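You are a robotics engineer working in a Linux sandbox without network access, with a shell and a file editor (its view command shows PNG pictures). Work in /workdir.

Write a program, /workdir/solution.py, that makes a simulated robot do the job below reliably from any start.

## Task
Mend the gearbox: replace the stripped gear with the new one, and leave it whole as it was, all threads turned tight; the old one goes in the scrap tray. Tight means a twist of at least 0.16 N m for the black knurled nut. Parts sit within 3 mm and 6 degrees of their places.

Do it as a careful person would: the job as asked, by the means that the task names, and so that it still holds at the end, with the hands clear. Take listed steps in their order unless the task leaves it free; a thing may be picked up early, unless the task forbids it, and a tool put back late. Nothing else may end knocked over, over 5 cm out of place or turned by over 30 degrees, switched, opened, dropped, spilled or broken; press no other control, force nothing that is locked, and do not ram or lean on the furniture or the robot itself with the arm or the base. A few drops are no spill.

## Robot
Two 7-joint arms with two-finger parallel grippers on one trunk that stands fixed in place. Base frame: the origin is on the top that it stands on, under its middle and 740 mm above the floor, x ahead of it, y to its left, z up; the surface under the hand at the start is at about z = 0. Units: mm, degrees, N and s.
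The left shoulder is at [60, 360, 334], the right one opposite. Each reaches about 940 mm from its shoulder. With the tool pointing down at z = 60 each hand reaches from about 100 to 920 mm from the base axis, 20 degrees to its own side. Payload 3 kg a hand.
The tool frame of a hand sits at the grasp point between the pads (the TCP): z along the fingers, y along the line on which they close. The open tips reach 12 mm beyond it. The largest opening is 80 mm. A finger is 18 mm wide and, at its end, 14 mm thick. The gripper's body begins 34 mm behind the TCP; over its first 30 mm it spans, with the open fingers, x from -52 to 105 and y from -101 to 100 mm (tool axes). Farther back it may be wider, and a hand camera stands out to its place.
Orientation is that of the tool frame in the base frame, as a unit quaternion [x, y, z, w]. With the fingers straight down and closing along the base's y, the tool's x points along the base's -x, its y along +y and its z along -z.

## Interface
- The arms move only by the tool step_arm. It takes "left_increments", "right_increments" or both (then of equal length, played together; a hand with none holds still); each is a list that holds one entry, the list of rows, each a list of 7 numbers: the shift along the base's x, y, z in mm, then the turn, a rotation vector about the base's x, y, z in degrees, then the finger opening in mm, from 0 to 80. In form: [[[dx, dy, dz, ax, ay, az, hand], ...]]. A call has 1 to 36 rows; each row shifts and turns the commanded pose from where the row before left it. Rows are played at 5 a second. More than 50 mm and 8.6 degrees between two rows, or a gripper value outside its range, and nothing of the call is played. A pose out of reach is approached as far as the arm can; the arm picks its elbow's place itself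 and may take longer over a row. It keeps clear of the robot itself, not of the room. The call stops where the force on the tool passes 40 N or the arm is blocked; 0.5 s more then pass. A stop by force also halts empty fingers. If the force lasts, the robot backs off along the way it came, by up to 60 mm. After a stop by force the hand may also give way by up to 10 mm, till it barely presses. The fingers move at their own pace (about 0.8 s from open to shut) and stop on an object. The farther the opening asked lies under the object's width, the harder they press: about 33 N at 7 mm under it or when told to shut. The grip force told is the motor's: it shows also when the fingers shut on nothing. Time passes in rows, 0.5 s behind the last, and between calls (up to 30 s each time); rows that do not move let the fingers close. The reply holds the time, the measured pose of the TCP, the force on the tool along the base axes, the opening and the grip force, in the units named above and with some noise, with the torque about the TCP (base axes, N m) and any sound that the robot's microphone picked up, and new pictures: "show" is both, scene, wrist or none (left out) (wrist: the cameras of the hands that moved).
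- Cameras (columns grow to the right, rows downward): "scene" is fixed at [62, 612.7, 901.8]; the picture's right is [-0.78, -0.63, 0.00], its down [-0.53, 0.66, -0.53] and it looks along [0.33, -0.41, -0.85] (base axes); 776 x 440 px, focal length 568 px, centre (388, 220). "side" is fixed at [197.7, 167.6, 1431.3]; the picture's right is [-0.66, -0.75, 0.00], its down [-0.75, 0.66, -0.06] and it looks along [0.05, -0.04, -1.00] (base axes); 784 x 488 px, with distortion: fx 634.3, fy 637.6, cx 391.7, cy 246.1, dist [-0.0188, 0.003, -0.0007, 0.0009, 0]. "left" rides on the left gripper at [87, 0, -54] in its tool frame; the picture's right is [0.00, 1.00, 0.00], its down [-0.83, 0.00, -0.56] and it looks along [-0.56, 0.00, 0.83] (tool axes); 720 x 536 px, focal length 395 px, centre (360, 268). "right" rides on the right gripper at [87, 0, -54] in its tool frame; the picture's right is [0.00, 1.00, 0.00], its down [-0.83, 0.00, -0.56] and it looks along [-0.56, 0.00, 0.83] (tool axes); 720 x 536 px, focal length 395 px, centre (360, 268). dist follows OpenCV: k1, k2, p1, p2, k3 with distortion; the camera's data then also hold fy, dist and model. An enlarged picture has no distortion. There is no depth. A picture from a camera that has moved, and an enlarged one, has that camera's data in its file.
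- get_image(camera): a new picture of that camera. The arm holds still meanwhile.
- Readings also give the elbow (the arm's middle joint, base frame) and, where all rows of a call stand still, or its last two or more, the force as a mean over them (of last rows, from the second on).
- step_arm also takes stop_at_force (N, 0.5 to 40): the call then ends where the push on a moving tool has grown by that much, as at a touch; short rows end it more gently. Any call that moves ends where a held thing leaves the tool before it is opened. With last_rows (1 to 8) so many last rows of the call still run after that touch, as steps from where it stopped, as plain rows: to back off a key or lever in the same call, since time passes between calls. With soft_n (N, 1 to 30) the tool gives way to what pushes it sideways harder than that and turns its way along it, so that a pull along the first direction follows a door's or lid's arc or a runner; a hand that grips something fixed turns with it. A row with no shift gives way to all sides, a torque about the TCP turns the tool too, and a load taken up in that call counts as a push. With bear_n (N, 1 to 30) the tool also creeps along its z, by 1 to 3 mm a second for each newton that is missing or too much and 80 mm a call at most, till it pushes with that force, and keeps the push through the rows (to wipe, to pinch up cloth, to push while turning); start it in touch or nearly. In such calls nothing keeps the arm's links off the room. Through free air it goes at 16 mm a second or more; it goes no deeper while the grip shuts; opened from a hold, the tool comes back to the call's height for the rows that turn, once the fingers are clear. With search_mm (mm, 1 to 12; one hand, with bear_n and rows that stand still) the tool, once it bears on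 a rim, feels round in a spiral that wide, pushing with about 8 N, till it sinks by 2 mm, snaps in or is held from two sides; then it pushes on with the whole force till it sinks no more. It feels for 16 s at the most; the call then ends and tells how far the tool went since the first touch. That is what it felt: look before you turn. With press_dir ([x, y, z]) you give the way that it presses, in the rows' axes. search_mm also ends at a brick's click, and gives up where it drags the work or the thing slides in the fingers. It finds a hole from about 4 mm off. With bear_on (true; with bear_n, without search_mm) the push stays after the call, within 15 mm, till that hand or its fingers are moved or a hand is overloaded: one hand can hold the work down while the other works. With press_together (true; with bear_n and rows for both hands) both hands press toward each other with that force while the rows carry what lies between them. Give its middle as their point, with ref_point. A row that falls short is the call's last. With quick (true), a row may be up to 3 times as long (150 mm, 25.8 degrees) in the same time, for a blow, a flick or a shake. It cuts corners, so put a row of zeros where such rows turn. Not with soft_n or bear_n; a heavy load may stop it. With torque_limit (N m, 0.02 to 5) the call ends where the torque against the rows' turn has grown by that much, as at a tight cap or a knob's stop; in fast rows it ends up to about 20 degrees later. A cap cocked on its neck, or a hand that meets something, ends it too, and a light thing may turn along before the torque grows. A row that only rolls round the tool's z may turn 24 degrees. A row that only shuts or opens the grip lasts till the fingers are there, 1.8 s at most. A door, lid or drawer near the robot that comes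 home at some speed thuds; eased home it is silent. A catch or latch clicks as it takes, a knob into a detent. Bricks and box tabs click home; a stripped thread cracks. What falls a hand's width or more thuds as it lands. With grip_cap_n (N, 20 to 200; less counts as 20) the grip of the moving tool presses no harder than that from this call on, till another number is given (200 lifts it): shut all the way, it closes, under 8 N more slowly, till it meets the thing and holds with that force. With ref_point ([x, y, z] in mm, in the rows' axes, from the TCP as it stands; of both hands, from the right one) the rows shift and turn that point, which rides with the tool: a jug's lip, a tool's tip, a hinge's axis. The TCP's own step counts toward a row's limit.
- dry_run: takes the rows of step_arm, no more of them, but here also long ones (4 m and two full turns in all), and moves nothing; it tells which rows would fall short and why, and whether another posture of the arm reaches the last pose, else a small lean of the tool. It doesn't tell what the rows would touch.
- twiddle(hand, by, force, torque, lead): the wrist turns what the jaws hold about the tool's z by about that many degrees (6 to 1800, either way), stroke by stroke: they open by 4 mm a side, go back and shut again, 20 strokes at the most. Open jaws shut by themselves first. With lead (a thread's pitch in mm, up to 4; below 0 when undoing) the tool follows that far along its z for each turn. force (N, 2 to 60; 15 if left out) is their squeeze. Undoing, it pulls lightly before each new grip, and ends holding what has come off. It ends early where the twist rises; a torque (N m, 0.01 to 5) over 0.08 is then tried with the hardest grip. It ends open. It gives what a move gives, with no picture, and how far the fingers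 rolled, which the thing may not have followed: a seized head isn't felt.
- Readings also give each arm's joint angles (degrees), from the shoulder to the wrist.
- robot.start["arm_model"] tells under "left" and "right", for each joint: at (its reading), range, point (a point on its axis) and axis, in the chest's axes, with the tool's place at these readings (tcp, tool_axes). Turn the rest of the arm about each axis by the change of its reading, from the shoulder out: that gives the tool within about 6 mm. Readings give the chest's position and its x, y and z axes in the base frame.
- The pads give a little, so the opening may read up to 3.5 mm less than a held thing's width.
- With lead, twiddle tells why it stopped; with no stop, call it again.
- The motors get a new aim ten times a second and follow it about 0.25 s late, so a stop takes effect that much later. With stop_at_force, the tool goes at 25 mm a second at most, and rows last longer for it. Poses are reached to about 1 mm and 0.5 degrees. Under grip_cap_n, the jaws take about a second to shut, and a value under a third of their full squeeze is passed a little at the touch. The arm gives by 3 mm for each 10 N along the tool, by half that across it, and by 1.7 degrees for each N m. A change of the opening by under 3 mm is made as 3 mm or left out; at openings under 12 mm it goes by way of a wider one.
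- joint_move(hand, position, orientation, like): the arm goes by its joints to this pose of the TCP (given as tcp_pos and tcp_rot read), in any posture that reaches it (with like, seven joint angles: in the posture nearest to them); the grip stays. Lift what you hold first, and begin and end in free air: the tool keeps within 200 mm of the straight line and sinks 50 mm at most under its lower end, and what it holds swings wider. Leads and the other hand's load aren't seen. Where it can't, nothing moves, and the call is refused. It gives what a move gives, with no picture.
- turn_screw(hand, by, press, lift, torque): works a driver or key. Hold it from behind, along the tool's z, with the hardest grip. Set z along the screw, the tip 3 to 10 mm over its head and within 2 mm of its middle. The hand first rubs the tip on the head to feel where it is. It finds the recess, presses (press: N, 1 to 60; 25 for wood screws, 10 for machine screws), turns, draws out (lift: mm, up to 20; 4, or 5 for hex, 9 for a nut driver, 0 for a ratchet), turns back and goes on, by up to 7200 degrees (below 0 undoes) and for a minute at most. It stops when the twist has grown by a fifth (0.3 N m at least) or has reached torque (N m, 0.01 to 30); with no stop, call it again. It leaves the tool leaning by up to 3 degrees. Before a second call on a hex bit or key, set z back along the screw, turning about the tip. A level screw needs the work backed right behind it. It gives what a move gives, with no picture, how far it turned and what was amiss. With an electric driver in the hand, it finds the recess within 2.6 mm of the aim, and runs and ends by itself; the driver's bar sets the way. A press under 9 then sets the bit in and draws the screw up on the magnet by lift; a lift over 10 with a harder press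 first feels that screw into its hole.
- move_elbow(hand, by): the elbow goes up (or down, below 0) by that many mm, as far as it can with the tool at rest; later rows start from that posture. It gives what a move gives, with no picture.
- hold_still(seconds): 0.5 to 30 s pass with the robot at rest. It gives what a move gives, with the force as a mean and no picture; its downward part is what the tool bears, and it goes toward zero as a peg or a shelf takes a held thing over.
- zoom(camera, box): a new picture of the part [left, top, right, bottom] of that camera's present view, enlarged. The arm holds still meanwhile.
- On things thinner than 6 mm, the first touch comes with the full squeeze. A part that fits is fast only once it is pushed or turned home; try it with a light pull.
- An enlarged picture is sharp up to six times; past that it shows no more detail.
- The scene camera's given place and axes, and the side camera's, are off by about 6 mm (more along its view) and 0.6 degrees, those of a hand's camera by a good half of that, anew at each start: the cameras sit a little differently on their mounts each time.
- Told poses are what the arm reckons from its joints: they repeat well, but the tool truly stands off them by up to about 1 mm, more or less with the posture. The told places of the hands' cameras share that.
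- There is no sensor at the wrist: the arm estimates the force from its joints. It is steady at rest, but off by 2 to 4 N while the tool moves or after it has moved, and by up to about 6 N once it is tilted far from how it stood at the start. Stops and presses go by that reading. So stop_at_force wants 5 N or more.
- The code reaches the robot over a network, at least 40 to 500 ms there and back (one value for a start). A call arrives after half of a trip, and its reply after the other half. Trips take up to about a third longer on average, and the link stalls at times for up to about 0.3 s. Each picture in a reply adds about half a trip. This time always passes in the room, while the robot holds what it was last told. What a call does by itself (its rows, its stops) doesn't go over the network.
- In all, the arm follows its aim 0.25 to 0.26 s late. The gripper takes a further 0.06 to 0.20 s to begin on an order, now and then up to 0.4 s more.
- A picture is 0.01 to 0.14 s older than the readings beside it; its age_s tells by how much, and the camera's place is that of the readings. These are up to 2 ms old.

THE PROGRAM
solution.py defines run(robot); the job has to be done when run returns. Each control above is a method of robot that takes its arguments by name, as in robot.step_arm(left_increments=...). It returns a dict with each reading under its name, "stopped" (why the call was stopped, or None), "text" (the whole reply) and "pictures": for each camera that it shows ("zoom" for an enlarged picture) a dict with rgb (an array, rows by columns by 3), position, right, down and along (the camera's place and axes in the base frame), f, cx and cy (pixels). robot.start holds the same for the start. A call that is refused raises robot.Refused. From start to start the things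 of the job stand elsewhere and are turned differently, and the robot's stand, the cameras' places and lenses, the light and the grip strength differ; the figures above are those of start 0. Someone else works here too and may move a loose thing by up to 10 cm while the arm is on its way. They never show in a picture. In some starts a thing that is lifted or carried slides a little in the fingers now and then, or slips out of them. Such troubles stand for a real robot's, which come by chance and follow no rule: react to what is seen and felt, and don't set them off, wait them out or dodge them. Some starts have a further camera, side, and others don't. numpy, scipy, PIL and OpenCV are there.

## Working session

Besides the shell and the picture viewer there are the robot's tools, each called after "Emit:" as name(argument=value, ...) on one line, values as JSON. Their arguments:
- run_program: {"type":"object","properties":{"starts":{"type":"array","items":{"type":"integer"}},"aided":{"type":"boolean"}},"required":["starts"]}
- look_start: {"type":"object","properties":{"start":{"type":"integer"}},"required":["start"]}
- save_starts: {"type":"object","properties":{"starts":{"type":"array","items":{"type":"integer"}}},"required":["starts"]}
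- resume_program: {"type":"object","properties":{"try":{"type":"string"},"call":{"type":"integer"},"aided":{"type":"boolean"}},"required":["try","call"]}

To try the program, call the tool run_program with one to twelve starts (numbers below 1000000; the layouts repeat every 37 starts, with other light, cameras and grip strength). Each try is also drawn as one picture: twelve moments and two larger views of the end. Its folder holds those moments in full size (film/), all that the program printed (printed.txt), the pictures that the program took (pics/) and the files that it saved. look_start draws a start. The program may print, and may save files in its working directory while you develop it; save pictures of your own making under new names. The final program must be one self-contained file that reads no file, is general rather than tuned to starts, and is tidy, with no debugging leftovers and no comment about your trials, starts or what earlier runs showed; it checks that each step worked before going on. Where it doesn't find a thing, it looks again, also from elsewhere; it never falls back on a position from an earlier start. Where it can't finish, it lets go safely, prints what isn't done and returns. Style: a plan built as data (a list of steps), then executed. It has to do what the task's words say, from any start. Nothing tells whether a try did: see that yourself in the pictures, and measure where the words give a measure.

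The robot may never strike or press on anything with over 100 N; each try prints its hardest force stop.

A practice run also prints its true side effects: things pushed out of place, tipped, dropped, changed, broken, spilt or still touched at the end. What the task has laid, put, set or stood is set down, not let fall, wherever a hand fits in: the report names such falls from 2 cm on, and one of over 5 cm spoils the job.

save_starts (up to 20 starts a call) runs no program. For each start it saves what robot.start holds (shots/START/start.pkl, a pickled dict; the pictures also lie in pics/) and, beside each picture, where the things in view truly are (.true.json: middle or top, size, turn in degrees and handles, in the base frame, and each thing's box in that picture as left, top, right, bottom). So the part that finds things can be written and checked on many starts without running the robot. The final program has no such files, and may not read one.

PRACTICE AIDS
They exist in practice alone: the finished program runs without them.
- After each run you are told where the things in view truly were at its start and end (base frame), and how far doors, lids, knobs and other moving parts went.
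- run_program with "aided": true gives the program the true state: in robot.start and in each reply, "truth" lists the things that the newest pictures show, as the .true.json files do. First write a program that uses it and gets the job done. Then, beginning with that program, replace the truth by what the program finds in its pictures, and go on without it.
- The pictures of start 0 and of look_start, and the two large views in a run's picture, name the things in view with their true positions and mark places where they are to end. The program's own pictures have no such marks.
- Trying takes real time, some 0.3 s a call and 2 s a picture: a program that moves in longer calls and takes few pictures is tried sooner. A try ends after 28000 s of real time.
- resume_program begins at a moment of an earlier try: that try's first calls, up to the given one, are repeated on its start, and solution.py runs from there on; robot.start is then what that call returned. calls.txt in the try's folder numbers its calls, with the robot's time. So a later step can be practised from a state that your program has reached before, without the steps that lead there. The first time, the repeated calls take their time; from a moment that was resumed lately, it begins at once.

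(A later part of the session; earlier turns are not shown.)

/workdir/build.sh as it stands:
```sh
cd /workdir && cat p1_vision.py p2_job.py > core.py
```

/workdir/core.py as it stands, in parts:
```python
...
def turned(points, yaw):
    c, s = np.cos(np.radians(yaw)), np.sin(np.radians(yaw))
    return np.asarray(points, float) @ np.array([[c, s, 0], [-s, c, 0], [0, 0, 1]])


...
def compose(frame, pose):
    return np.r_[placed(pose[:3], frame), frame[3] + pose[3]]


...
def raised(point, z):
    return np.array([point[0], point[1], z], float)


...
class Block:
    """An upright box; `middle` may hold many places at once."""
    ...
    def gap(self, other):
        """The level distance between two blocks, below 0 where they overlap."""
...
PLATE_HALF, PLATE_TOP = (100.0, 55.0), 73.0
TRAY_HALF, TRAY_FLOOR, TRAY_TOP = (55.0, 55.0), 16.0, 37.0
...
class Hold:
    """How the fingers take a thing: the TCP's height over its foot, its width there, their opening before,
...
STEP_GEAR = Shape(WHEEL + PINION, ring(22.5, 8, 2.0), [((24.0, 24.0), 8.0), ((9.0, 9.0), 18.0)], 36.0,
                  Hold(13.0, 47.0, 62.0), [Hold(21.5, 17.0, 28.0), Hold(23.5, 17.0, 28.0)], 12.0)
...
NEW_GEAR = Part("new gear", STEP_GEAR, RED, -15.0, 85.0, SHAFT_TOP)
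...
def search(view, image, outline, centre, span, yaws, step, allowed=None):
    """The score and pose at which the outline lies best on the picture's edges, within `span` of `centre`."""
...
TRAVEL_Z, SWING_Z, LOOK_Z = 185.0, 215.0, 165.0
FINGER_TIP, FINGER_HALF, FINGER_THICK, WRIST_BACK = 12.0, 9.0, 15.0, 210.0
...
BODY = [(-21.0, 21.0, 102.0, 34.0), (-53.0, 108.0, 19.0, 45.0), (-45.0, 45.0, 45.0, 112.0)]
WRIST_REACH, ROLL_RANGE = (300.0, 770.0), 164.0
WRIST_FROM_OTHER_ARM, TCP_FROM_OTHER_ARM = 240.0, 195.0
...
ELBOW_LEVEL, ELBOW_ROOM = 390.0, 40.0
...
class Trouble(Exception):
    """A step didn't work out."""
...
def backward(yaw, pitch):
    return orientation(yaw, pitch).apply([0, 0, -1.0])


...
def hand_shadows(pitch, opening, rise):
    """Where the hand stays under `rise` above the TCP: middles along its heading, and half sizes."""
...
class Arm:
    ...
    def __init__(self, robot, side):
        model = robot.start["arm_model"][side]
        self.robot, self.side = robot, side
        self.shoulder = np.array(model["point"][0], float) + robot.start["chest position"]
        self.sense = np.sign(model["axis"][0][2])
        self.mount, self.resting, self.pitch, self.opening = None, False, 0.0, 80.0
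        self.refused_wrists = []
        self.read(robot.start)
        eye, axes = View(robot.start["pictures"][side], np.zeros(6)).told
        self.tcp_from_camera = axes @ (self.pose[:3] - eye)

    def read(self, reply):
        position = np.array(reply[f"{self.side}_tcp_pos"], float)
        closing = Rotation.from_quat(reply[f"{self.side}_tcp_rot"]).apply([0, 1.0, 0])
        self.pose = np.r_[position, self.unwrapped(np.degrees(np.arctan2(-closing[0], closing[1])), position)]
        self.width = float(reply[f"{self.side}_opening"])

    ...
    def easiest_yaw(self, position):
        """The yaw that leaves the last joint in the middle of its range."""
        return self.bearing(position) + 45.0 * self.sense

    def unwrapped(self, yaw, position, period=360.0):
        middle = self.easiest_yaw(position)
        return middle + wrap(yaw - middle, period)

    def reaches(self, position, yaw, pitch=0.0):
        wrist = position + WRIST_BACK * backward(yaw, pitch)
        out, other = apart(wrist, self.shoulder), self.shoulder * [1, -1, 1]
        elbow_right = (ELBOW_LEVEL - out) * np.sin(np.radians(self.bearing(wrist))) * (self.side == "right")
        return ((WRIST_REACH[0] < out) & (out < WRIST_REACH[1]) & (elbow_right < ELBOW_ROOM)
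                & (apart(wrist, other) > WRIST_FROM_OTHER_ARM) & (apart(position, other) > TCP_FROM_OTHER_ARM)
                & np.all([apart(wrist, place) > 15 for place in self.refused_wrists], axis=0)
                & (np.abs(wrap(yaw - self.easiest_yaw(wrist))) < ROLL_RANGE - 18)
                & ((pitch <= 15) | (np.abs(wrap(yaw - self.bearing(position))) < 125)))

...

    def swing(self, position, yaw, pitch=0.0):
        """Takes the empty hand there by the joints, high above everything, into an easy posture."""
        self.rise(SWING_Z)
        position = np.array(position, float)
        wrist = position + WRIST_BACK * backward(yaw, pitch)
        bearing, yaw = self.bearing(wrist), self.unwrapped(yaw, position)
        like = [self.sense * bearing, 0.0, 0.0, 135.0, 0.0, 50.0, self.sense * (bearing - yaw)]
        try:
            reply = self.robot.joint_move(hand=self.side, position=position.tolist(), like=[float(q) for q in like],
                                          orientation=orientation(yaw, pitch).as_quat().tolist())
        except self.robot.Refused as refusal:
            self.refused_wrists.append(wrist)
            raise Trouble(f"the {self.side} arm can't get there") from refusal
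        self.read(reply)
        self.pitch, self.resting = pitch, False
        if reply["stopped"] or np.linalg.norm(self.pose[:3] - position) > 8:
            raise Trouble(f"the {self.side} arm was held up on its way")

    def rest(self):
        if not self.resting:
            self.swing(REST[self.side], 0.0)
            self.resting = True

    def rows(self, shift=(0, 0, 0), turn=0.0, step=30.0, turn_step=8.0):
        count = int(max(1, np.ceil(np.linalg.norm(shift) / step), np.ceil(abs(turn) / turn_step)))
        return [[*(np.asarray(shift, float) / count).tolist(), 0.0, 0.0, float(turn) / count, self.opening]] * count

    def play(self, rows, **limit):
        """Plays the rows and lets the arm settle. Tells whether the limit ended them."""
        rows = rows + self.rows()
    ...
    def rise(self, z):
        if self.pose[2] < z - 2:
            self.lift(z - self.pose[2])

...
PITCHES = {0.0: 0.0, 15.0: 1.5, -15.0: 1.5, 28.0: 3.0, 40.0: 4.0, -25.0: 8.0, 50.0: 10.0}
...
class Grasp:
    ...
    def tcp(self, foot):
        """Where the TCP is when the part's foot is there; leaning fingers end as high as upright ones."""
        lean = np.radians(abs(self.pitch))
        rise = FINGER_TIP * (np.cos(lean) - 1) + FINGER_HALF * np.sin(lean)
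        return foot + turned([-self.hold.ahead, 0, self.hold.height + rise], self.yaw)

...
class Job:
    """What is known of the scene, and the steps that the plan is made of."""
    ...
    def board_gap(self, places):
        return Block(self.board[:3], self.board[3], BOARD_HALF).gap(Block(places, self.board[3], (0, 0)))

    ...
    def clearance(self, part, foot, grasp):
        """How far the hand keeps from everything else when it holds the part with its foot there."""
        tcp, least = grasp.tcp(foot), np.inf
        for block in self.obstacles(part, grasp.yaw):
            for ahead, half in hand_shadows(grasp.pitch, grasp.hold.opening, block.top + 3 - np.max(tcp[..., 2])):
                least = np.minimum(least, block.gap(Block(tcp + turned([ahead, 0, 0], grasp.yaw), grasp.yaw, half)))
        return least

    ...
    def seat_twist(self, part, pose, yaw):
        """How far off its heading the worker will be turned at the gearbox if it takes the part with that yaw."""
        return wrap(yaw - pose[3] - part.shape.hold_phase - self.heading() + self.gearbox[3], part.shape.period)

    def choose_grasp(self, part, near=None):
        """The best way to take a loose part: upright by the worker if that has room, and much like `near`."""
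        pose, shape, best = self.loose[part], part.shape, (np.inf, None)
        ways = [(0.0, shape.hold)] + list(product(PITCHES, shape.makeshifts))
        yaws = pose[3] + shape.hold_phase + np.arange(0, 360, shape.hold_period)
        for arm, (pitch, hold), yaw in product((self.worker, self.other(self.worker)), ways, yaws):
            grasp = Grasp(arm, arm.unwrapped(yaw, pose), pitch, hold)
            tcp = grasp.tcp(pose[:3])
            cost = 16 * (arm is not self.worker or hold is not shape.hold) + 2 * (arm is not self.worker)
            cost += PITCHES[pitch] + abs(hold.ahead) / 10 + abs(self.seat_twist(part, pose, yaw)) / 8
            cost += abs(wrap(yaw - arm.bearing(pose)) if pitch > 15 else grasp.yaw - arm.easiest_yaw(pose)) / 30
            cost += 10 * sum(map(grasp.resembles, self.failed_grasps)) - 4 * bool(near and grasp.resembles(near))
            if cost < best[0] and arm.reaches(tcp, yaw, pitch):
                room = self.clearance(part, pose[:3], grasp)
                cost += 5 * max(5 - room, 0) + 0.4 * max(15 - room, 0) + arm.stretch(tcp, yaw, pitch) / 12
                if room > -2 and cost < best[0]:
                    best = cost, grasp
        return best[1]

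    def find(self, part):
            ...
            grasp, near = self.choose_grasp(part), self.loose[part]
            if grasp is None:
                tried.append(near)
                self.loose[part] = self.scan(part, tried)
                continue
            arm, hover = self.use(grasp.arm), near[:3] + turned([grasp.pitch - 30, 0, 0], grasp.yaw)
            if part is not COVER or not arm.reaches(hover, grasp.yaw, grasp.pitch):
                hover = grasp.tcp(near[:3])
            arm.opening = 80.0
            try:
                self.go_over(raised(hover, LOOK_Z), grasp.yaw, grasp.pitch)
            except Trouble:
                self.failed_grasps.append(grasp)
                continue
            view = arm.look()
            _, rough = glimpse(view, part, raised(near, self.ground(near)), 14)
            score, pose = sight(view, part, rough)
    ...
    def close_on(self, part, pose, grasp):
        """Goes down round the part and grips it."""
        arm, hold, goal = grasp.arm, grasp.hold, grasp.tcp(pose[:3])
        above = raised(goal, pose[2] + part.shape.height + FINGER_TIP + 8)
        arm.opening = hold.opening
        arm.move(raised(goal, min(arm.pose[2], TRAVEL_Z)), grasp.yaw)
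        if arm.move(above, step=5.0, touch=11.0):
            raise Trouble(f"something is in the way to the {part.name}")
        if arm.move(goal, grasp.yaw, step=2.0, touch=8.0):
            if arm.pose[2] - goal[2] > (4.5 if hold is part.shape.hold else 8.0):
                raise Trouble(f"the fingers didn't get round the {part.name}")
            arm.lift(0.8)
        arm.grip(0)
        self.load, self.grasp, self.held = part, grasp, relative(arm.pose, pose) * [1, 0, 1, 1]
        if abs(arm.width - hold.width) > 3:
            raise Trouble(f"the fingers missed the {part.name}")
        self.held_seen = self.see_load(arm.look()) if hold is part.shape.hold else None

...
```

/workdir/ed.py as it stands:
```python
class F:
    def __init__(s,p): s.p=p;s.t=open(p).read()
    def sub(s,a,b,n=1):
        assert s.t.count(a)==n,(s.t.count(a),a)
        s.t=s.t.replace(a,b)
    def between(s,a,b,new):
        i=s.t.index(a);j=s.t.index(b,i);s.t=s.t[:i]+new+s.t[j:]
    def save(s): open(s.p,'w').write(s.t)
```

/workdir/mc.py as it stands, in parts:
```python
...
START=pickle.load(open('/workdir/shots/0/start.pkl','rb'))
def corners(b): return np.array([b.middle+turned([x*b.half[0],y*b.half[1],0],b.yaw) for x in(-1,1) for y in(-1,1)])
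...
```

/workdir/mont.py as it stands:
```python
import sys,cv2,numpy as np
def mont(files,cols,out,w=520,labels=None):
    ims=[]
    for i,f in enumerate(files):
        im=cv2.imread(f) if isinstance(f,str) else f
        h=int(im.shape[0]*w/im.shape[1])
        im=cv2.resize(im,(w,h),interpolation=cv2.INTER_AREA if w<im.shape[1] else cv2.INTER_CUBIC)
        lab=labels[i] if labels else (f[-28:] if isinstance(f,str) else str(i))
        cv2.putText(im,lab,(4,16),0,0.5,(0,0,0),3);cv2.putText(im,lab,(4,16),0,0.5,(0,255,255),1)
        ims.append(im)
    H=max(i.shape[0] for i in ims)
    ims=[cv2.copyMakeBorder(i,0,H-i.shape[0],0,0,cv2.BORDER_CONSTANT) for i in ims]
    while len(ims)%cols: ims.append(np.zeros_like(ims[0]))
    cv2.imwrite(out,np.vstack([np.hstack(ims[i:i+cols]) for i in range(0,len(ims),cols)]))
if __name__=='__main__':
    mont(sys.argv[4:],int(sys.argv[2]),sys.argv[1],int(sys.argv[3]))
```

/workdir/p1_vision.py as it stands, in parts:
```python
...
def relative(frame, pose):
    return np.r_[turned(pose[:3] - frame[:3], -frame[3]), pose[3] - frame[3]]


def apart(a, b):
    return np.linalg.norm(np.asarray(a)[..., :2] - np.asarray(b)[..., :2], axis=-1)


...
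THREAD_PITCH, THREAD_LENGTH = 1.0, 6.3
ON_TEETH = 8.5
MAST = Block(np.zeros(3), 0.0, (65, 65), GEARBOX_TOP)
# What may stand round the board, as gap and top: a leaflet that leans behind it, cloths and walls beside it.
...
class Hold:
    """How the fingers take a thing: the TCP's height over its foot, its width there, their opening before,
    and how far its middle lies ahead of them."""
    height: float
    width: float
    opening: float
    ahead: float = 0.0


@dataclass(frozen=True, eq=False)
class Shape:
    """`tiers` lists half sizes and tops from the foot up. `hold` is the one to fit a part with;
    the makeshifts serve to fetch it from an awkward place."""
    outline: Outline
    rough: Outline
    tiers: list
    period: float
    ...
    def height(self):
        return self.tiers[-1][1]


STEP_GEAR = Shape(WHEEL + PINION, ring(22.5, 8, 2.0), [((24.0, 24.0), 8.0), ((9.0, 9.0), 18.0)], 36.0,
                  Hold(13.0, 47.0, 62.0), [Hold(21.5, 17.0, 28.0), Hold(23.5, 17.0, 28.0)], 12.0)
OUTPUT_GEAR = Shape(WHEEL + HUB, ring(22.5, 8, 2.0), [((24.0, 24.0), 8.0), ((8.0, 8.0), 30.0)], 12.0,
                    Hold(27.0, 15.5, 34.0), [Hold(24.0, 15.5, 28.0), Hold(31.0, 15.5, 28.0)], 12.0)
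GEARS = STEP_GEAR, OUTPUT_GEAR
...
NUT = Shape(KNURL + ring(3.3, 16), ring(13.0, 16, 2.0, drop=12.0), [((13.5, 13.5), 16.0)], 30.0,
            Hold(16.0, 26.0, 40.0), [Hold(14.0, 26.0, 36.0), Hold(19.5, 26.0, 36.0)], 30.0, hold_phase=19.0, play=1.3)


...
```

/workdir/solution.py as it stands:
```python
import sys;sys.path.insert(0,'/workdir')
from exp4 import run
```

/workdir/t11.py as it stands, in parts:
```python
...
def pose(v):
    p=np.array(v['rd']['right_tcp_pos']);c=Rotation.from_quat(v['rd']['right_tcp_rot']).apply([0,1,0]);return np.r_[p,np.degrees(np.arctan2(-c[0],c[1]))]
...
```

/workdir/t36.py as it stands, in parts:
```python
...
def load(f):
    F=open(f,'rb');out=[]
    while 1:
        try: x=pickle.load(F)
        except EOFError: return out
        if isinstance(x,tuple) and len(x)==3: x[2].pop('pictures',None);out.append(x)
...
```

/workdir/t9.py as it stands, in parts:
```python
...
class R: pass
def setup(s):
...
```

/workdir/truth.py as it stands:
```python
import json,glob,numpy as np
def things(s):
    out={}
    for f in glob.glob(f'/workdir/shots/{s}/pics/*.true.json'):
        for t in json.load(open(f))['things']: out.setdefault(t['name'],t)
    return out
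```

```bash
cd /workdir && cat > t40.py <<'E'
from mc import *
import t9
rows=[]
for s in range(37):
    J=t9.setup(s);p=J.loose[NEW_GEAR]
    q=relative(J.gearbox,p);gap=np.hypot(*np.maximum(np.abs(q[:2])-PLATE_HALF,0))-24
    G=J.choose_grasp(NEW_GEAR)
    n=0
    for arm,(pitch,hold),yaw in product((J.left,J.right),list(product(PITCHES,STEP_GEAR.makeshifts[:1])),np.arange(0,360,12.)):
        g=Grasp(arm,arm.unwrapped(yaw,p),pitch,hold)
        n+=bool(arm.reaches(g.tcp(p[:3]),yaw,pitch) and J.clearance(NEW_GEAR,p[:3],g)>0)
    rows.append((n,s,J.worker.side[0],'B',J.board[[0,1,3]],'box',J.gearbox[[0,1,3]],relative(J.board,J.gearbox)[:2],'new',p[:2],relative(J.board,p)[:2],'gap %.0f'%gap,'dL %.0f'%apart(p,J.left.shoulder)))
for r in sorted(rows,key=lambda r:r[0]): print(*r)
E
python3 t40.py
```

```text
6 25 r B [312. 115. -88.] box [349.  78. -82.] [38. 36.] new [233. 207.] [-95. -75.] gap 37 dL 231
8 17 r B [313. -15. -93.] box [364. 119. -81.] [-137.   44.] new [227. 226.] [-236.  -98.] gap 45 dL 214
12 36 r B [305.  97. -88.] box [254. 101. -95.] [ -6. -51.] new [249. 367.] [-272.  -46.] gap 141 dL 189
14 1 r B [338.  25. -90.] box [ 308.   27. -106.] [ -2. -30.] new [228. 283.] [-258. -110.] gap 131 dL 185
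14 5 r B [327.  46. -89.] box [326. -30. -50.] [76. -2.] new [224. 288.] [-244.  -99.] gap 197 dL 179
15 0 r B [351. 150. -90.] box [377. 104. -70.] [46. 26.] new [242. 415.] [-265. -109.] gap 214 dL 190
15 10 r B [328.  40. -89.] box [273.  21. -94.] [ 18. -55.] new [272. 178.] [-139.  -53.] gap 33 dL 279
15 14 l B [328. 129. -90.] box [ 330.   25. -109.] [104.   2.] new [239. 353.] [-224.  -89.] gap 203 dL 179
15 16 l B [308.  40. -92.] box [308. -36. -87.] [76.  2.] new [236. 315.] [-272.  -82.] gap 230 dL 182
16 20 r B [322. 153. -89.] box [338. 100. -98.] [53. 15.] new [221. 134.] [  17. -101.] gap 42 dL 277
17 11 l B [347.  30. -90.] box [332. -61. -61.] [ 91. -15.] new [226. 273.] [-243. -121.] gap 220 dL 187
18 33 l B [327.  12. -93.] box [369. -70. -96.] [80. 47.] new [232. 279.] [-262. -108.] gap 237 dL 190
19 19 l B [326.  24. -94.] box [348. -72. -68.] [94. 29.] new [231. 274.] [-243. -112.] gap 241 dL 191
20 32 r B [318. 112. -91.] box [ 362.  139. -100.] [-28.  43.] new [230. 182.] [-68. -89.] gap 58 dL 246
27 4 r B [344.  11. -90.] box [332.  46. -85.] [-35. -12.] new [222.  41.] [ -30. -122.] gap 31 dL 358
28 21 r B [347.  67. -91.] box [304. 106. -88.] [-38. -44.] new [302. 297.] [-229.  -49.] gap 67 dL 250
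35 18 r B [333. -35. -87.] box [363. 135. -91.] [-168.   39.] new [255.  96.] [-135.  -71.] gap 28 dL 328
40 23 r B [352.  61. -90.] box [348.  86. -82.] [-25.  -4.] new [240.  51.] [  10. -112.] gap 33 dL 357
44 35 r B [343. 149. -88.] box [386. 145. -88.] [ 5. 43.] new [221. 207.] [ -63. -120.] gap 84 dL 222
51 2 r B [335. 110. -87.] box [353.  57. -51.] [54. 16.] new [249. 271.] [-165.  -77.] gap 108 dL 209
52 27 r B [330.  97. -89.] box [ 338.   50. -114.] [47.  7.] new [228. 249.] [-154.  -99.] gap 108 dL 201
53 22 r B [338. 107. -89.] box [315.  12. -94.] [ 94. -25.] new [254. 323.] [-218.  -80.] gap 184 dL 198
57 6 r B [343.  26. -88.] box [367.  56. -81.] [-30.  25.] new [253. 254.] [-231.  -82.] gap 92 dL 220
59 29 r B [332.  49. -90.] box [ 324.   31. -109.] [18. -8.] new [283. 337.] [-288.  -49.] gap 171 dL 224
62 28 l B [331.  23. -90.] box [ 344.  -14. -131.] [37. 13.] new [237. 275.] [-252.  -94.] gap 197 dL 196
69 15 r B [344.  22. -90.] box [366.  34. -98.] [-12.  22.] new [225. 226.] [-204. -119.] gap 108 dL 213
73 9 l B [336.  49. -87.] box [ 303.   13. -106.] [ 34. -34.] new [258. 287.] [-242.  -65.] gap 140 dL 211
74 7 r B [345. 110. -88.] box [ 352.   38. -114.] [72.  5.] new [236. 234.] [-128. -104.] gap 111 dL 216
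80 31 l B [328. -41. -91.] box [306. -22. -78.] [-19. -22.] new [228. 211.] [-250. -105.] gap 120 dL 224
82 34 r B [325. 117. -95.] box [374.  93. -96.] [19. 51.] new [234. 115.] [  9. -90.] gap 63 dL 300
83 24 l B [340.  -1. -90.] box [ 339. -102. -138.] [101.  -1.] new [225. 227.] [-228. -115.] gap 244 dL 212
88 12 l B [344. -13. -89.] box [327. -66. -55.] [ 53. -18.] new [257. 119.] [-134.  -85.] gap 68 dL 311
94 26 l B [332. -53. -91.] box [309. -59. -73.] [  6. -23.] new [236. 209.] [-260. -101.] gap 154 dL 232
97 30 r B [347. 130. -90.] box [411.  37. -87.] [93. 64.] new [223. 185.] [ -55. -124.] gap 114 dL 239
130 8 l B [339.  11. -91.] box [384. -78. -87.] [88. 46.] new [265.  60.] [-48. -75.] gap 48 dL 363
153 13 l B [318. -43. -92.] box [ 315. -100. -120.] [57. -1.] new [276. 227.] [-268.  -52.] gap 193 dL 253
265 3 r B [326.   7. -93.] box [393. 172. -88.] [-168.   59.] new [236. -24.] [ 36. -88.] gap 117 dL 422
```

```bash
cd /workdir && cat > t41.py <<'E'
# share of realistic unseen layouts without a grasp of the new gear, for variants of the planner
from mc import *
import core,sys
def lay(seed):
    g=np.random.default_rng(seed);r=R();r.start=START;J=Job(r);U=g.uniform
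    while 1:
        J.board=np.r_[U(305,352),U(-53,153),0,U(-94,-86)];J.tray=compose(J.board,np.r_[295,65,0,0.])
        J.gearbox=compose(J.board,np.r_[U(-170,104),U(-55,64),0,np.clip(g.normal(0,20),-48,45)]);B=Block(J.gearbox[:3],J.gearbox[3],PLATE_HALF)
        n=compose(J.board,np.r_[U(-290,36),U(-124,-46),12,U(0,360)]);q=relative(J.gearbox,n);gap=np.hypot(*np.maximum(np.abs(q[:2])-PLATE_HALF,0))-24
        if -105<J.gearbox[1]<175 and J.gearbox[0]>254 and n[0]>220 and J.board_gap(corners(B)).max()<0 and B.gap(Block(J.tray[:3],J.tray[3],TRAY_HALF))>10 and gap>25: break
    J.loose[NEW_GEAR]=n;J.worker=J.arm=max(J.left,J.right,key=J.stud_reach)
    return J
def count(J,holds,first=True):
    p=J.loose[NEW_GEAR];n=0
    for arm,pitch,(hold,aside),yaw in product((J.left,J.right),PITCHES,holds,np.arange(0,360,12.)+p[3]):
        g=Grasp(arm,arm.unwrapped(yaw,p),pitch,hold);foot=p[:3]+turned([0,aside,0],yaw)
        n+=bool(arm.reaches(g.tcp(foot),yaw,pitch) and J.clearance(NEW_GEAR,foot,g)>-2)
        if n and first: break
    return n
base=[(h,0) for h in STEP_GEAR.makeshifts[1:]]
side=[(Hold(23.5,17,28+2*abs(a)),a) for a in (-24,24)]
def one(s):
    J=lay(s);out=[]
    core.WRIST_REACH=(300,770);core.WRIST_FROM_OTHER_ARM=240;core.TCP_FROM_OTHER_ARM=195;core.ROLL_RANGE=164
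    if count(J,base): return None
    out.append(count(J,side,0))
    core.WRIST_REACH=(280,770);out+=[count(J,base,0),count(J,side,0)]
    core.WRIST_REACH=(260,770);out+=[count(J,base,0)]
    core.WRIST_REACH=(300,770);core.ROLL_RANGE=178;out+=[count(J,base,0)]
    core.ROLL_RANGE=164;core.WRIST_FROM_OTHER_ARM=215;out+=[count(J,base,0)]
    return s,out,J.gearbox[[0,1,3]],J.loose[NEW_GEAR][:2]
if __name__=='__main__':
    with Pool(2) as P: o=[x for x in P.map(one,range(600),5) if x]
    print(len(o),'of 600; aside, w280, w280+aside, w260, roll, other215')
    for x in o: print(*x)
E
time python3 t41.py
```

```text
18 of 600; aside, w280, w280+aside, w260, roll, other215
22 [1, 0, 2, 0, 0, 0] [361. 148. -59.] [240. 283.]
39 [2, 1, 6, 6, 0, 0] [347. 143. -86.] [235. 304.]
59 [3, 1, 5, 2, 0, 0] [ 350.  175. -102.] [237. 288.]
100 [0, 0, 0, 0, 0, 1] [ 328.  146. -118.] [271. 266.]
108 [4, 0, 4, 0, 0, 8] [315.  81. -82.] [224. 219.]
217 [0, 0, 0, 0, 0, 0] [310.  99. -65.] [227. 244.]
230 [8, 1, 12, 4, 0, 0] [365. 150. -88.] [232. 271.]
271 [0, 0, 1, 5, 0, 0] [363. 156. -77.] [224. 301.]
369 [2, 0, 2, 0, 0, 4] [337. 133. -86.] [224. 212.]
381 [8, 1, 12, 2, 0, 7] [388. 151. -65.] [287. 286.]
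408 [0, 0, 0, 0, 0, 1] [297. 103. -79.] [240. 246.]
473 [0, 0, 0, 1, 0, 0] [305. 131. -99.] [236. 280.]
476 [0, 0, 0, 0, 0, 0] [331. 165. -79.] [224. 312.]
494 [2, 0, 3, 1, 0, 0] [293. 120. -63.] [220. 326.]
498 [0, 0, 0, 1, 0, 0] [301. 152. -84.] [234. 296.]
521 [9, 4, 18, 11, 0, 0] [387. 154. -76.] [224. 277.]
562 [1, 1, 2, 5, 0, 0] [ 309.  164. -101.] [225. 358.]
570 [0, 0, 0, 0, 0, 2] [295.  87. -70.] [247. 235.]
real	0m12.748s
user	0m24.111s
sys	0m0.055s
```

```bash
cd /workdir && python3 - <<'E'
import pickle,numpy as np
np.set_printoptions(precision=2,suppress=True,linewidth=200)
S=pickle.load(open('shots/0/start.pkl','rb'))
m=S['arm_model']['left']
for k,v in m.items(): print(k,np.array(v).tolist())
E
ls *.py | tr '\n' ' '; ls *.md 2>/dev/null
```

```text
at [7.4, -35.52, 1.0, 144.87, 0.58, 70.68, 8.01]
range [[-164.0, 164.0], [-99.0, 99.0], [-164.0, 164.0], [6.0, 174.0], [-164.0, 164.0], [-33.0, 179.0], [-209.0, 119.0]]
point [[60.0, 360.0, 0.0], [60.0, 360.0, 0.0], [-122.1, 383.7, 257.2], [-55.7, 373.6, 305.2], [330.1, 318.4, 255.7], [330.1, 318.4, 255.7], [417.1, 306.2, 148.7]]
axis [[0.0, 0.0, -1.0], [0.1289, 0.9917, 0.0], [0.5761, -0.0749, -0.8139], [0.1429, 0.9897, 0.0101], [-0.9343, 0.1315, 0.3314], [0.1396, 0.9902, 0.0006], [0.0005, -0.0007, 1.0]]
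slides [False, False, False, False, False, False, False]
tcp [417.1, 306.3, 48.7]
tool_axes [[-1.0, 0.0002, 0.0005], [0.0002, 1.0, 0.0007], [-0.0005, 0.0007, -1.0]]
core.py data.py dbg.py dev.py dump.py dump2.py dump3.py e33.py ed.py exp.py exp2.py exp3.py exp4.py kin.py lib0.py mc.py mont.py old_gather.py p1_vision.py p2_job.py solution.py t1.py t10.py t11.py t12.py t13.py t14.py t15.py t16.py t17.py t18.py t19.py t2.py t20.py t21.py t22.py t23.py t24.py t25.py t26.py t27.py t28.py t29.py t3.py t30.py t31.py t32.py t33.py t34.py t35.py t36.py t37.py t38.py t39.py t4.py t40.py t41.py t5.py t6.py t7.py t8.py t9.py truth.py vis.py NOTES.md
```

```bash
cd /workdir && cat > exp5.py <<'E'
import numpy as np,re
from core import *
def run(robot):
    J=Job(robot);L,Rr=J.left,J.right
    def trial(arm,tcp,yaw,pitch):
        try: arm.swing(raised(tcp,SWING_Z),yaw,pitch)
        except Trouble as e: return 'X' if 'get there' in str(e) else 'H'
        t=robot.dry_run(**{arm.side+'_increments':[[[0,0,-30,0,0,0,80]]*6]})['text']
        if not trial.shown.get('short' in t): trial.shown['short' in t]=1;print(t[:400])
        m=re.search(r'[Rr]ows? (\d+)',t)
        return ('s'+m[1]) if m and 'short' in t and 'no row' not in t.lower() else '.'
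    trial.shown={}
    Rr.rest()
    for pitch in 28.,40.,50.:
        for rel in 0,-40,40,-80,80:
            o=[]
            for out in 300,280,265,250:
                wb=-20.;wrist=L.shoulder*[1,1,0]+turned([out,0,0],wb);yaw=wb+rel
                tcp=wrist-WRIST_BACK*backward(yaw,pitch)
                o.append(trial(L,tcp,yaw,pitch))
            print('left p',pitch,'rel',rel,o,'tcp dist %.0f'%apart(tcp,L.shoulder))
    L.rest()
    for b in -40,-10:
      for yaw,pitch in (0,0),(45,0),(90,0),(135,0),(180,0),(225,0),(270,0),(0,15),(180,-15),(0,28):
        o=[]
        for out in 240,220,200,180:
            wrist=L.shoulder*[1,1,0]+turned([out,0,0],b);tcp=wrist-WRIST_BACK*backward(yaw,pitch)
            o.append(trial(Rr,tcp,yaw,pitch))
        print('right b',b,'yaw',yaw,'p',pitch,o)
E
printf "import sys;sys.path.insert(0,'/workdir')\nfrom exp5 import run\n" > solution.py
```

```text
(no output)
```

Emit:
run_program(starts=[25], aided=true)

```text
start 25: the program crashed; ended at 127 s after 114 calls; force stops 1, the hardest at 40 N; side effects: gm nut0 is still touched; picture: runs/033_start25/film.png
truly, at the start (base frame, mm): gearbox frame middle [349.0, 78.0, 72.0], turned -82.0 degrees; blue gear middle [343.0, 123.0, 85.0], turned -82.0 degrees; new gear middle [233.0, 207.0, 21.0], turned -23.0 degrees; green gear middle [351.0, 63.0, 103.0], turned -82.0 degrees; yellow output gear middle [355.0, 34.0, 119.0], turned -82.0 degrees; clear gear cover middle [349.0, 78.0, 120.0], turned -82.0 degrees; black knurled nut middle [338.0, 160.0, 132.0], turned -82.0 degrees; black knurled nut middle [360.0, -4.0, 132.0], turned -82.0 degrees; stripped gear middle [347.0, 93.0, 94.0], turned -82.0 degrees; scrap top [387.0, -178.0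, 16.0], turned -88.0 degrees; gearbox repair leaflet middle [600.0, 140.0, 133.0], turned -93.0 degrees; scrap tray middle [387.0, -178.0, 25.0], turned -88.0 degrees; teal t-shirt middle [323.0, 627.0, 45.0], its own corners (two of the hem, then the upper outer ends) [[333.0, 621.0, 55.0], [339.0, 712.0, 1.0], [344.0, 643.0, 1.0], [203.0, 665.0, 1.0]], the middle of its top edge [288.0, 643.0, 4.0], 13% lying open
truly, at the end (base frame, mm): gearbox frame middle [349.0, 78.0, 72.0], turned -83.0 degrees; blue gear middle [343.0, 123.0, 85.0], turned -82.0 degrees; new gear middle [233.0, 207.0, 21.0], turned -23.0 degrees; green gear middle [351.0, 63.0, 103.0], turned -82.0 degrees; yellow output gear middle [355.0, 34.0, 119.0], turned -82.0 degrees; clear gear cover middle [349.0, 78.0, 120.0], turned -83.0 degrees; black knurled nut middle [338.0, 160.0, 132.0], turned -82.0 degrees; black knurled nut middle [360.0, -4.0, 132.0], turned -83.0 degrees; stripped gear middle [347.0, 93.0, 94.0], turned -81.0 degrees; scrap top [388.0, -178.0, 16.0], turned -88.0 degrees; gearbox repair kit board middle [310.0, 114.0, 6.0], turned -88.0 degrees; scrap tray middle [388.0, -178.0, 25.0], turned -88.0 degrees; gearbox repair leaflet middle [600.0, 140.0, 133.0], turned -93.0 degrees; yellow cloth middle [310.0, -348.0, 20.0], its own corners [[200.0, -310.0, 1.0], [305.0, -362.0, 1.0], [354.0, -429.0, 1.0], [317.0, -285.0, 1.0]], 20% lying open
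every row is in reach
left hand would fall short: row 6 (row 6: the arm would meet the robot's body; short by 7.0 mm and 0.0 degrees; no clear posture reaches the last pose from here; it does with the tool turned by [-12.0, 5.0, 7.0] degrees about the base axes)
left p 28.0 rel 0 ['.', '.', 's6', 'X'] tcp dist 151
left p 28.0 rel -40 ['.', '.', 's3', 's1'] tcp dist 186
left p 28.0 rel 40 ['.', '.', '.', 's3'] tcp dist 186
left p 28.0 rel -80 ['.', '.', 's2', 'X'] tcp dist 252
left p 28.0 rel 80 ['.', '.', '.', 's1'] tcp dist 252
left p 40.0 rel 0 ['.', '.', 's6', 'X'] tcp dist 115
left p 40.0 rel -40 ['.', '.', '.', 's1'] tcp dist 170
left p 40.0 rel 40 ['.', '.', '.', 's4'] tcp dist 170
left p 40.0 rel -80 ['.', '.', 's2', 'X'] tcp dist 263
left p 40.0 rel 80 ['.', '.', '.', 's1'] tcp dist 263
left p 50.0 rel 0 ['.', 's6', 's2', 'X'] tcp dist 89
left p 50.0 rel -40 ['.', '.', 's4', 'X'] tcp dist 164
left p 50.0 rel 40 ['.', '.', 's3', 's3'] tcp dist 164
left p 50.0 rel -80 ['X', 'X', '.', '.'] tcp dist 273
left p 50.0 rel 80 ['.', '.', '.', '.'] tcp dist 273
Traceback (most recent call last):
  File "/workdir/exp5.py", line 22, in run
    L.rest()
    ~~~~~~^^
  File "/workdir/core.py", line 532, in rest
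    self.swing(REST[self.side], 0.0)
    ~~~~~~~~~~^^^^^^^^^^^^^^^^^^^^^^
  File "/workdir/core.py", line 528, in swing
    raise Trouble(f"the {self.side} arm was held up on its way")
core.Trouble: the left arm was held up on its way
```

```bash
cd /workdir && tail -14 runs/033_start25/calls.txt | cut -c1-330; ls runs/033_start25 runs/033_start25/film
```

```text
93 95.9 s dry_run
94 100.2 s joint_move
95 100.5 s dry_run
96 107.0 s joint_move
97 107.3 s dry_run
98 114.1 s joint_move
99 114.4 s dry_run
100 115.7 s joint_move
101 116.0 s dry_run
102 118.4 s joint_move
103 118.7 s dry_run
104 123.8 s joint_move
105 124.0 s dry_run
106 126.9 s joint_move
runs/033_start25:
calls.txt
film
film.png
pics
printed.txt
solution.py

runs/033_start25/film:
00_0s.png
01_11s.png
02_22s.png
03_34s.png
04_46s.png
05_56s.png
06_62s.png
07_76s.png
08_88s.png
09_100s.png
10_114s.png
11_127s.png
```

View /workdir/runs/033_start25/film.png

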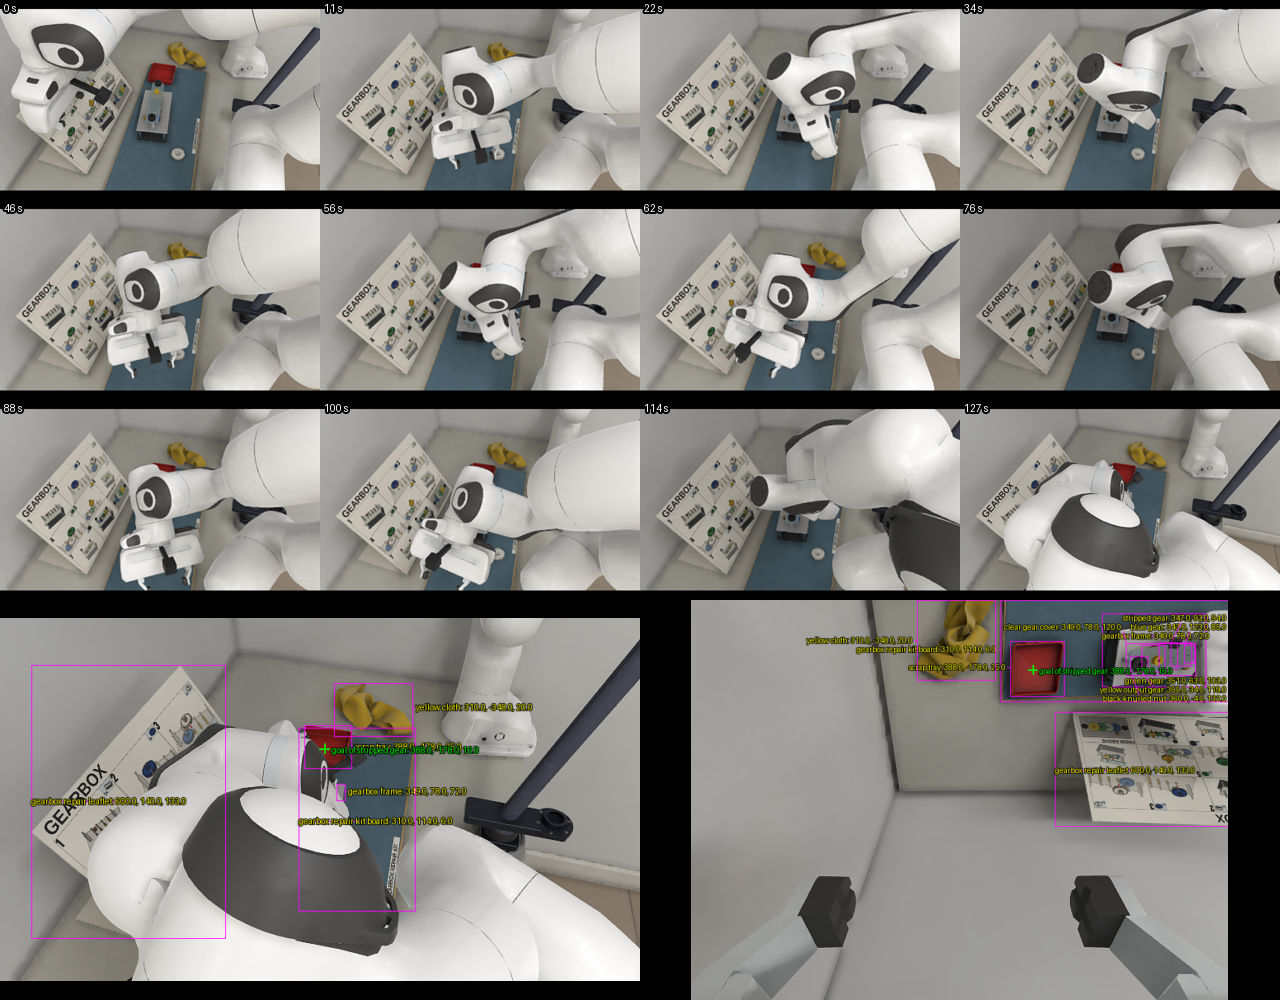

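```bash
cd /workdir && cat kin.py | head -50; cat > t42.py <<'E'
import glob,re,numpy as np
np.set_printoptions(precision=0,suppress=True,linewidth=200)
R=[];ref=0
for f in sorted(glob.glob('runs/02[4-9]_*/trace.txt')+glob.glob('runs/03*_*/trace.txt')):
    prev=None
    for l in open(f):
        if 'REFUSED' in l: ref+=1;print(f[5:17],l.strip()[:230])
        m=re.search(r'(\d+)\s+(\S+)\s+\. (.) join  p \[(.*?)\].*op \S+ \[(.*?)\]',l)
        if m: R.append((f[5:17],int(m[1]),m[3],np.array(m[4].split(','),float),np.array(m[5].split(),float)))
print(len(R),ref)
Q=np.array([r[4] for r in R]);print(Q.min(0),Q.max(0))
for r in sorted(R,key=lambda r:-abs(r[4][2]))[:8]: print(*r)
print()
for r in sorted(R,key=lambda r:-abs(r[4][1]))[:5]: print(*r)
E
python3 t42.py
```

```text
import numpy as np,pickle
from scipy.spatial.transform import Rotation as Rot
class Kin:
    def __init__(s,start,side):
        m=start['arm_model'][side];s.at=np.array(m['at']);s.pt=np.array(m['point'])+start['chest position'];s.ax=np.array(m['axis']);s.ax/=np.linalg.norm(s.ax,axis=1)[:,None]
        s.tcp=np.array(m['tcp'])+start['chest position'];s.R0=np.array(m['tool_axes']).T;s.rng=np.array(m['range'])
    def fk(s,q,full=False):
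        R=np.eye(3);t=np.zeros(3);P=[];A=[]
        for i in range(7):
            p=R@s.pt[i]+t;a=R@s.ax[i];P.append(p);A.append(a)
            Q=Rot.from_rotvec(a*np.radians(q[i]-s.at[i])).as_matrix()
            R=Q@R;t=Q@(t-p)+p
        p=R@s.tcp+t;Rt=R@s.R0
        if not full:return p,Rt
        P=np.array(P);A=np.array(A)
        J=np.vstack([np.cross(A,p-P).T,A.T])
        return p,Rt,J,P
    def natural(s,p,R,j3=0.):
        R=R.as_matrix() if hasattr(R,'as_matrix') else R
        sh=s.pt[0];az=np.degrees(np.arctan2(p[1]-sh[1],p[0]-sh[0]));yaw=np.degrees(np.arctan2(-R[1,0],-R[0,0]))
        g=np.sign(s.ax[0][2]);q=np.array([g*az,15,j3,125,0,40,(g*(az-yaw)+45+180)%360-180-45.])
        idx=[0,1,3,4,5,6]
        for i in range(60):
            pp,RR,J,_=s.fk(q,True)
            e=np.r_[p-pp,300*Rot.from_matrix(R@RR.T).as_rotvec()];J=J[:,idx].copy();J[3:]*=300
            d=np.linalg.solve(J.T@J+4*np.eye(6),J.T@e);d*=min(1,.3/max(1e-9,abs(d).max()));q[idx]+=np.degrees(d)
            if np.linalg.norm(e)<.05:break
        return q,np.linalg.norm(e)
027_start74/ 269  546.5      REFUSED joint_move [307.05396069719933, 341.82350129678014, 215.0] it found no way there; nothing moved
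027_start74/ 269  546.5      REFUSED joint_move [307.05396069719933, 341.82350129678014, 215.0] it found no way there; nothing moved
027_start74/ 269  546.5      REFUSED joint_move [307.05396069719933, 341.82350129678014, 215.0] it found no way there; nothing moved
027_start74/ 269  546.5      REFUSED joint_move [307.05396069719933, 341.82350129678014, 215.0] it found no way there; nothing moved
027_start74/ 269  546.5      REFUSED joint_move [307.05396069719933, 341.82350129678014, 215.0] it found no way there; nothing moved
027_start74/ 269  546.5      REFUSED joint_move [307.05396069719933, 341.82350129678014, 215.0] it found no way there; nothing moved
027_start74/ 269  546.5      REFUSED joint_move [307.05396069719933, 341.82350129678014, 215.0] it found no way there; nothing moved
027_start74/ 269  546.5      REFUSED joint_move [307.05396069719933, 341.82350129678014, 215.0] it found no way there; nothing moved
027_start74/ 269  546.5      REFUSED joint_move [307.05396069719933, 341.82350129678014, 215.0] it found no way there; nothing moved
027_start74/ 269  546.5      REFUSED joint_move [307.05396069719933, 341.82350129678014, 215.0] it found no way there; nothing moved
027_start74/ 269  546.5      REFUSED joint_move [307.05396069719933, 341.82350129678014, 215.0] it found no way there; nothing moved
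027_start74/ 269  546.5      REFUSED joint_move [307.05396069719933, 341.82350129678014, 215.0] it found no way there; nothing moved
027_start74/ 269  546.5      REFUSED joint_move [307.05396069719933, 341.82350129678014, 215.0] it found no way there; nothing moved
027_start74/ 306  619.5      REFUSED joint_move [282.0, 258.0, 215.0] it found no way there; nothing moved
027_start74/ 306  619.5      REFUSED joint_move [282.0, 258.0, 215.0] it found no way there; nothing moved
028_start32/ 70  102.2  REFUSED joint_move [227.33047143526045, 171.12453109911615, 215.0] it found no way there; nothing moved
031_start101 266  542.5      REFUSED joint_move [302.47541752580315, 365.53984540222115, 215.0] it found no way there; nothing moved
031_start101 283  578.9      REFUSED joint_move [302.91360863334376, 349.53786478522096, 215.0] it found no way there; nothing moved
031_start105 427  995.7    REFUSED joint_move [377.417509622384, 173.33585132505513, 215.0] it found no way there; nothing moved
031_start108 450  908.1    REFUSED joint_move [378.0, 274.0, 215.0] it found no way there; nothing moved
031_start108 450  908.1    REFUSED joint_move [378.0, 274.0, 215.0] it found no way there; nothing moved
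031_start111 261  629.0    REFUSED joint_move [354.3411145584734, 289.5416518313738, 215.0] it found no way there; nothing moved
031_start111 261  629.0    REFUSED joint_move [354.3411145584734, 289.5416518313738, 215.0] it found no way there; nothing moved
2008 23
[ -46.  -70.  -58.   61.  -45.   14. -182.] [104.  49.  34. 173.  54. 120. 110.]
030_start4/t 2 l [420. 199. 425.] [ 73. -70. -58. 153.  -7.  47. -60.]
031_start101 334 l [282. -82. 214.] [104.  34. -40. 100.  -3.  98. -31.]
031_start102 242 l [363. 318. 215.] [ -1. -31.  34. 170. -45.  51. -52.]
031_start107 102 l [372. -26. 215.] [ 84.   1. -34. 136.   1.  43. -46.]
026_start40/ 257 r [ 284. -108.  215.] [ 22. -30.  30. 164.  21.  44. -49.]
031_start104 391 r [305.   4. 215.] [ 32. -11.  30. 151. -39.  35. -76.]
031_start106 443 l [289. -62. 215.] [ 35.  -4.  30. 145. -39.  33.  96.]
031_start108 224 r [232. 116. 215.] [ 41.  -1.  30. 143. -42.  26.  84.]

030_start4/t 2 l [420. 199. 425.] [ 73. -70. -58. 153.  -7.  47. -60.]
031_start105 581 l [ 291. -172.  214.] [ 74.  49.  -7.  64.  -4. 117. -12.]
031_start108 288 r [359. 348. 215.] [ 66.  49.   2.  62.  -2.  69. -53.]
027_start76/ 278 r [258. 226. 215.] [ 64.  48.   8.  62.   3. 109.  14.]
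027_start76/ 337 r [406. 322. 215.] [ 64.  48.  -1.  63.   1.  69. -39.]
```

```bash
cd /workdir && cat > e34.py <<'E'
from ed import F
f=F('p1_vision.py')
f.sub('''    """How the fingers take a thing: the TCP's height over its foot, its width there, their opening before,
    and how far its middle lies ahead of them."""
    height: float
    width: float
    opening: float
    ahead: float = 0.0
''','''    """How the fingers take a thing: the TCP's height over its foot, its width there, their opening before,
    and how far its middle lies ahead of them, or aside till they draw it in."""
    height: float
    width: float
    opening: float
    ahead: float = 0.0
    aside: float = 0.0

    @property
    def span(self):
        return self.opening + 2 * abs(self.aside)

    def and_aside(self):
        return [replace(self, aside=side * (WIDEST - 4 - self.opening) / 2) for side in (0, -1, 1)]
''')
f.sub("[Hold(21.5, 17.0, 28.0), Hold(23.5, 17.0, 28.0)], 12.0)","[Hold(21.5, 17.0, 28.0), *Hold(23.5, 17.0, 28.0).and_aside()], 12.0)")
f.sub("[Hold(24.0, 15.5, 28.0), Hold(31.0, 15.5, 28.0)], 12.0)","[Hold(24.0, 15.5, 28.0), *Hold(31.0, 15.5, 28.0).and_aside()], 12.0)")
f.sub('''30.0,
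            Hold(16.0, 26.0, 40.0), [Hold(14.0, 26.0, 36.0), Hold(19.5, 26.0, 36.0)], 30.0, hold_phase=19.0, play=1.3)''','''30.0, Hold(16.0, 26.0, 40.0),
            [Hold(19.5, 26.0, 36.0), *Hold(14.5, 26.0, 36.0).and_aside()], 30.0, hold_phase=19.0, play=1.3)''')
f.sub("ON_TEETH = 8.5\n","ON_TEETH, WIDEST = 8.5, 80.0\n")
f.save()

f=F('p2_job.py')
f.sub("WRIST_REACH, ROLL_RANGE = (300.0, 770.0), 164.0","WRIST_REACH, ROLL_RANGE, SLIGHT_PITCH = (300.0, 770.0), 164.0, 15.0")
f.sub("self.pitch, self.opening = None, False, 0.0, 80.0","self.pitch, self.opening = None, False, 0.0, WIDEST")
f.sub("arm.opening = 80.0","arm.opening = WIDEST")
f.sub('''        return ((WRIST_REACH[0] < out) & (out < WRIST_REACH[1]) & (elbow_right < ELBOW_ROOM)''','''        steep = pitch > SLIGHT_PITCH
        return ((WRIST_REACH[0] - 20 * steep < out) & (out < WRIST_REACH[1]) & (elbow_right < ELBOW_ROOM)''')
f.sub("& ((pitch <= 15) | (np.abs(","& ((not steep) | (np.abs(")
f.between("    def swing(self","    def rest(self",'''    def swing(self, position, yaw, pitch=0.0):
        """Takes the empty hand there, high above everything: by the joints while it is nearly upright."""
        self.rise(SWING_Z)
        self.tip(np.clip(self.pitch, -SLIGHT_PITCH, SLIGHT_PITCH))
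        slight, yaw = np.clip(pitch, -SLIGHT_PITCH, SLIGHT_PITCH), self.unwrapped(yaw, position)
        wrist = position + WRIST_BACK * backward(yaw, pitch)
        goal, bearing = raised(wrist - WRIST_BACK * backward(yaw, slight), position[2]), self.bearing(wrist)
        like = [self.sense * bearing, 0.0, 0.0, 135.0, 0.0, 50.0, self.sense * (bearing - yaw)]
        try:
            reply = self.robot.joint_move(hand=self.side, position=goal.tolist(), like=[float(q) for q in like],
                                          orientation=orientation(yaw, slight).as_quat().tolist())
        except self.robot.Refused as refusal:
            self.refused_wrists.append(wrist)
            raise Trouble(f"the {self.side} arm can't get there") from refusal
        self.read(reply)
        self.pitch, self.resting = slight, False
        if not reply["stopped"]:
            self.tip(pitch)
        if reply["stopped"] or np.linalg.norm(self.pose[:3] - position) > 8:
            raise Trouble(f"the {self.side} arm was held up on its way")

    def tip(self, pitch):
        """Leans the hand while the wrist stays over its spot and the TCP at its height."""
        if pitch != self.pitch:
            shift = WRIST_BACK * (backward(self.pose[3], self.pitch) - backward(self.pose[3], pitch))
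            rows, self.pitch = self.rows(raised(shift, 0.0), tip=pitch - self.pitch), pitch
            self.play(rows)

''')
f.sub('''    def rows(self, shift=(0, 0, 0), turn=0.0, step=30.0, turn_step=8.0):
        count = int(max(1, np.ceil(np.linalg.norm(shift) / step), np.ceil(abs(turn) / turn_step)))
        return [[*(np.asarray(shift, float) / count).tolist(), 0.0, 0.0, float(turn) / count, self.opening]] * count
''','''    def rows(self, shift=(0, 0, 0), turn=0.0, step=30.0, turn_step=8.0, tip=0.0):
        count = int(max(1, np.ceil(np.linalg.norm(shift) / step), np.ceil(np.hypot(turn, tip) / turn_step)))
        return [[*(np.r_[shift, turned([0, tip, turn], self.pose[3])] / count).tolist(), self.opening]] * count
''')
f.sub("turned([-self.hold.ahead, 0, self.hold.height + rise], self.yaw)","turned([-self.hold.ahead, -self.hold.aside, self.hold.height + rise], self.yaw)")
f.sub("hand_shadows(grasp.pitch, grasp.hold.opening,","hand_shadows(grasp.pitch, grasp.hold.span,")
f.sub("arm.opening = hold.opening\n","arm.opening = hold.span\n")
f.sub("cost += PITCHES[pitch] + abs(hold.ahead) / 10 + abs(self.seat_twist(part, pose, yaw)) / 8","cost += PITCHES[pitch] + abs(hold.ahead) / 10 + abs(hold.aside) / 2\n            cost += abs(self.seat_twist(part, pose, yaw)) / 8")
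f.sub("if pitch > 15 else grasp.yaw - arm.easiest_yaw(pose)) / 30","if pitch > SLIGHT_PITCH else grasp.yaw - arm.easiest_yaw(pose)) / 30")
f.sub('''        self.load, self.grasp, self.held = part, grasp, relative(arm.pose, pose) * [1, 0, 1, 1]
''','''        self.load, self.held = part, relative(arm.pose, pose) * [1, 0, 1, 1]
        self.grasp = replace(grasp, hold=replace(hold, aside=0.0)) if hold.aside else grasp
''')
f.save()
E
python3 e34.py && sh build.sh && awk 'length>120{print FILENAME":"FNR": "length}' core.py
python3 - <<'E'
import re
t=open('/workdir/exp5.py').read()
t=t.replace("for rel in 0,-40,40,-80,80:","for rel in 0,40,-80,80,-120,120:").replace("for out in 300,280,265,250:","for out in 400,300,280:").replace("for pitch in 28.,40.,50.:","for pitch in 40.,50.:")
t=t.replace("        t=robot.dry_run","        q=robot.hold_still(seconds=0.5);trial.q=np.round(q[arm.side+'_joint angles']).astype(int);trial.e=np.degrees((Rotation.from_quat(q[arm.side+'_tcp_rot'])*orientation(yaw,pitch).inv()).magnitude())\n        t=robot.dry_run")
t=t.replace("'tcp dist %.0f'%apart(tcp,L.shoulder))","trial.q,'err %.1f'%trial.e)")
open('/workdir/exp5.py','w').write(t)
E
```

```text
core.py:823: 122
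```

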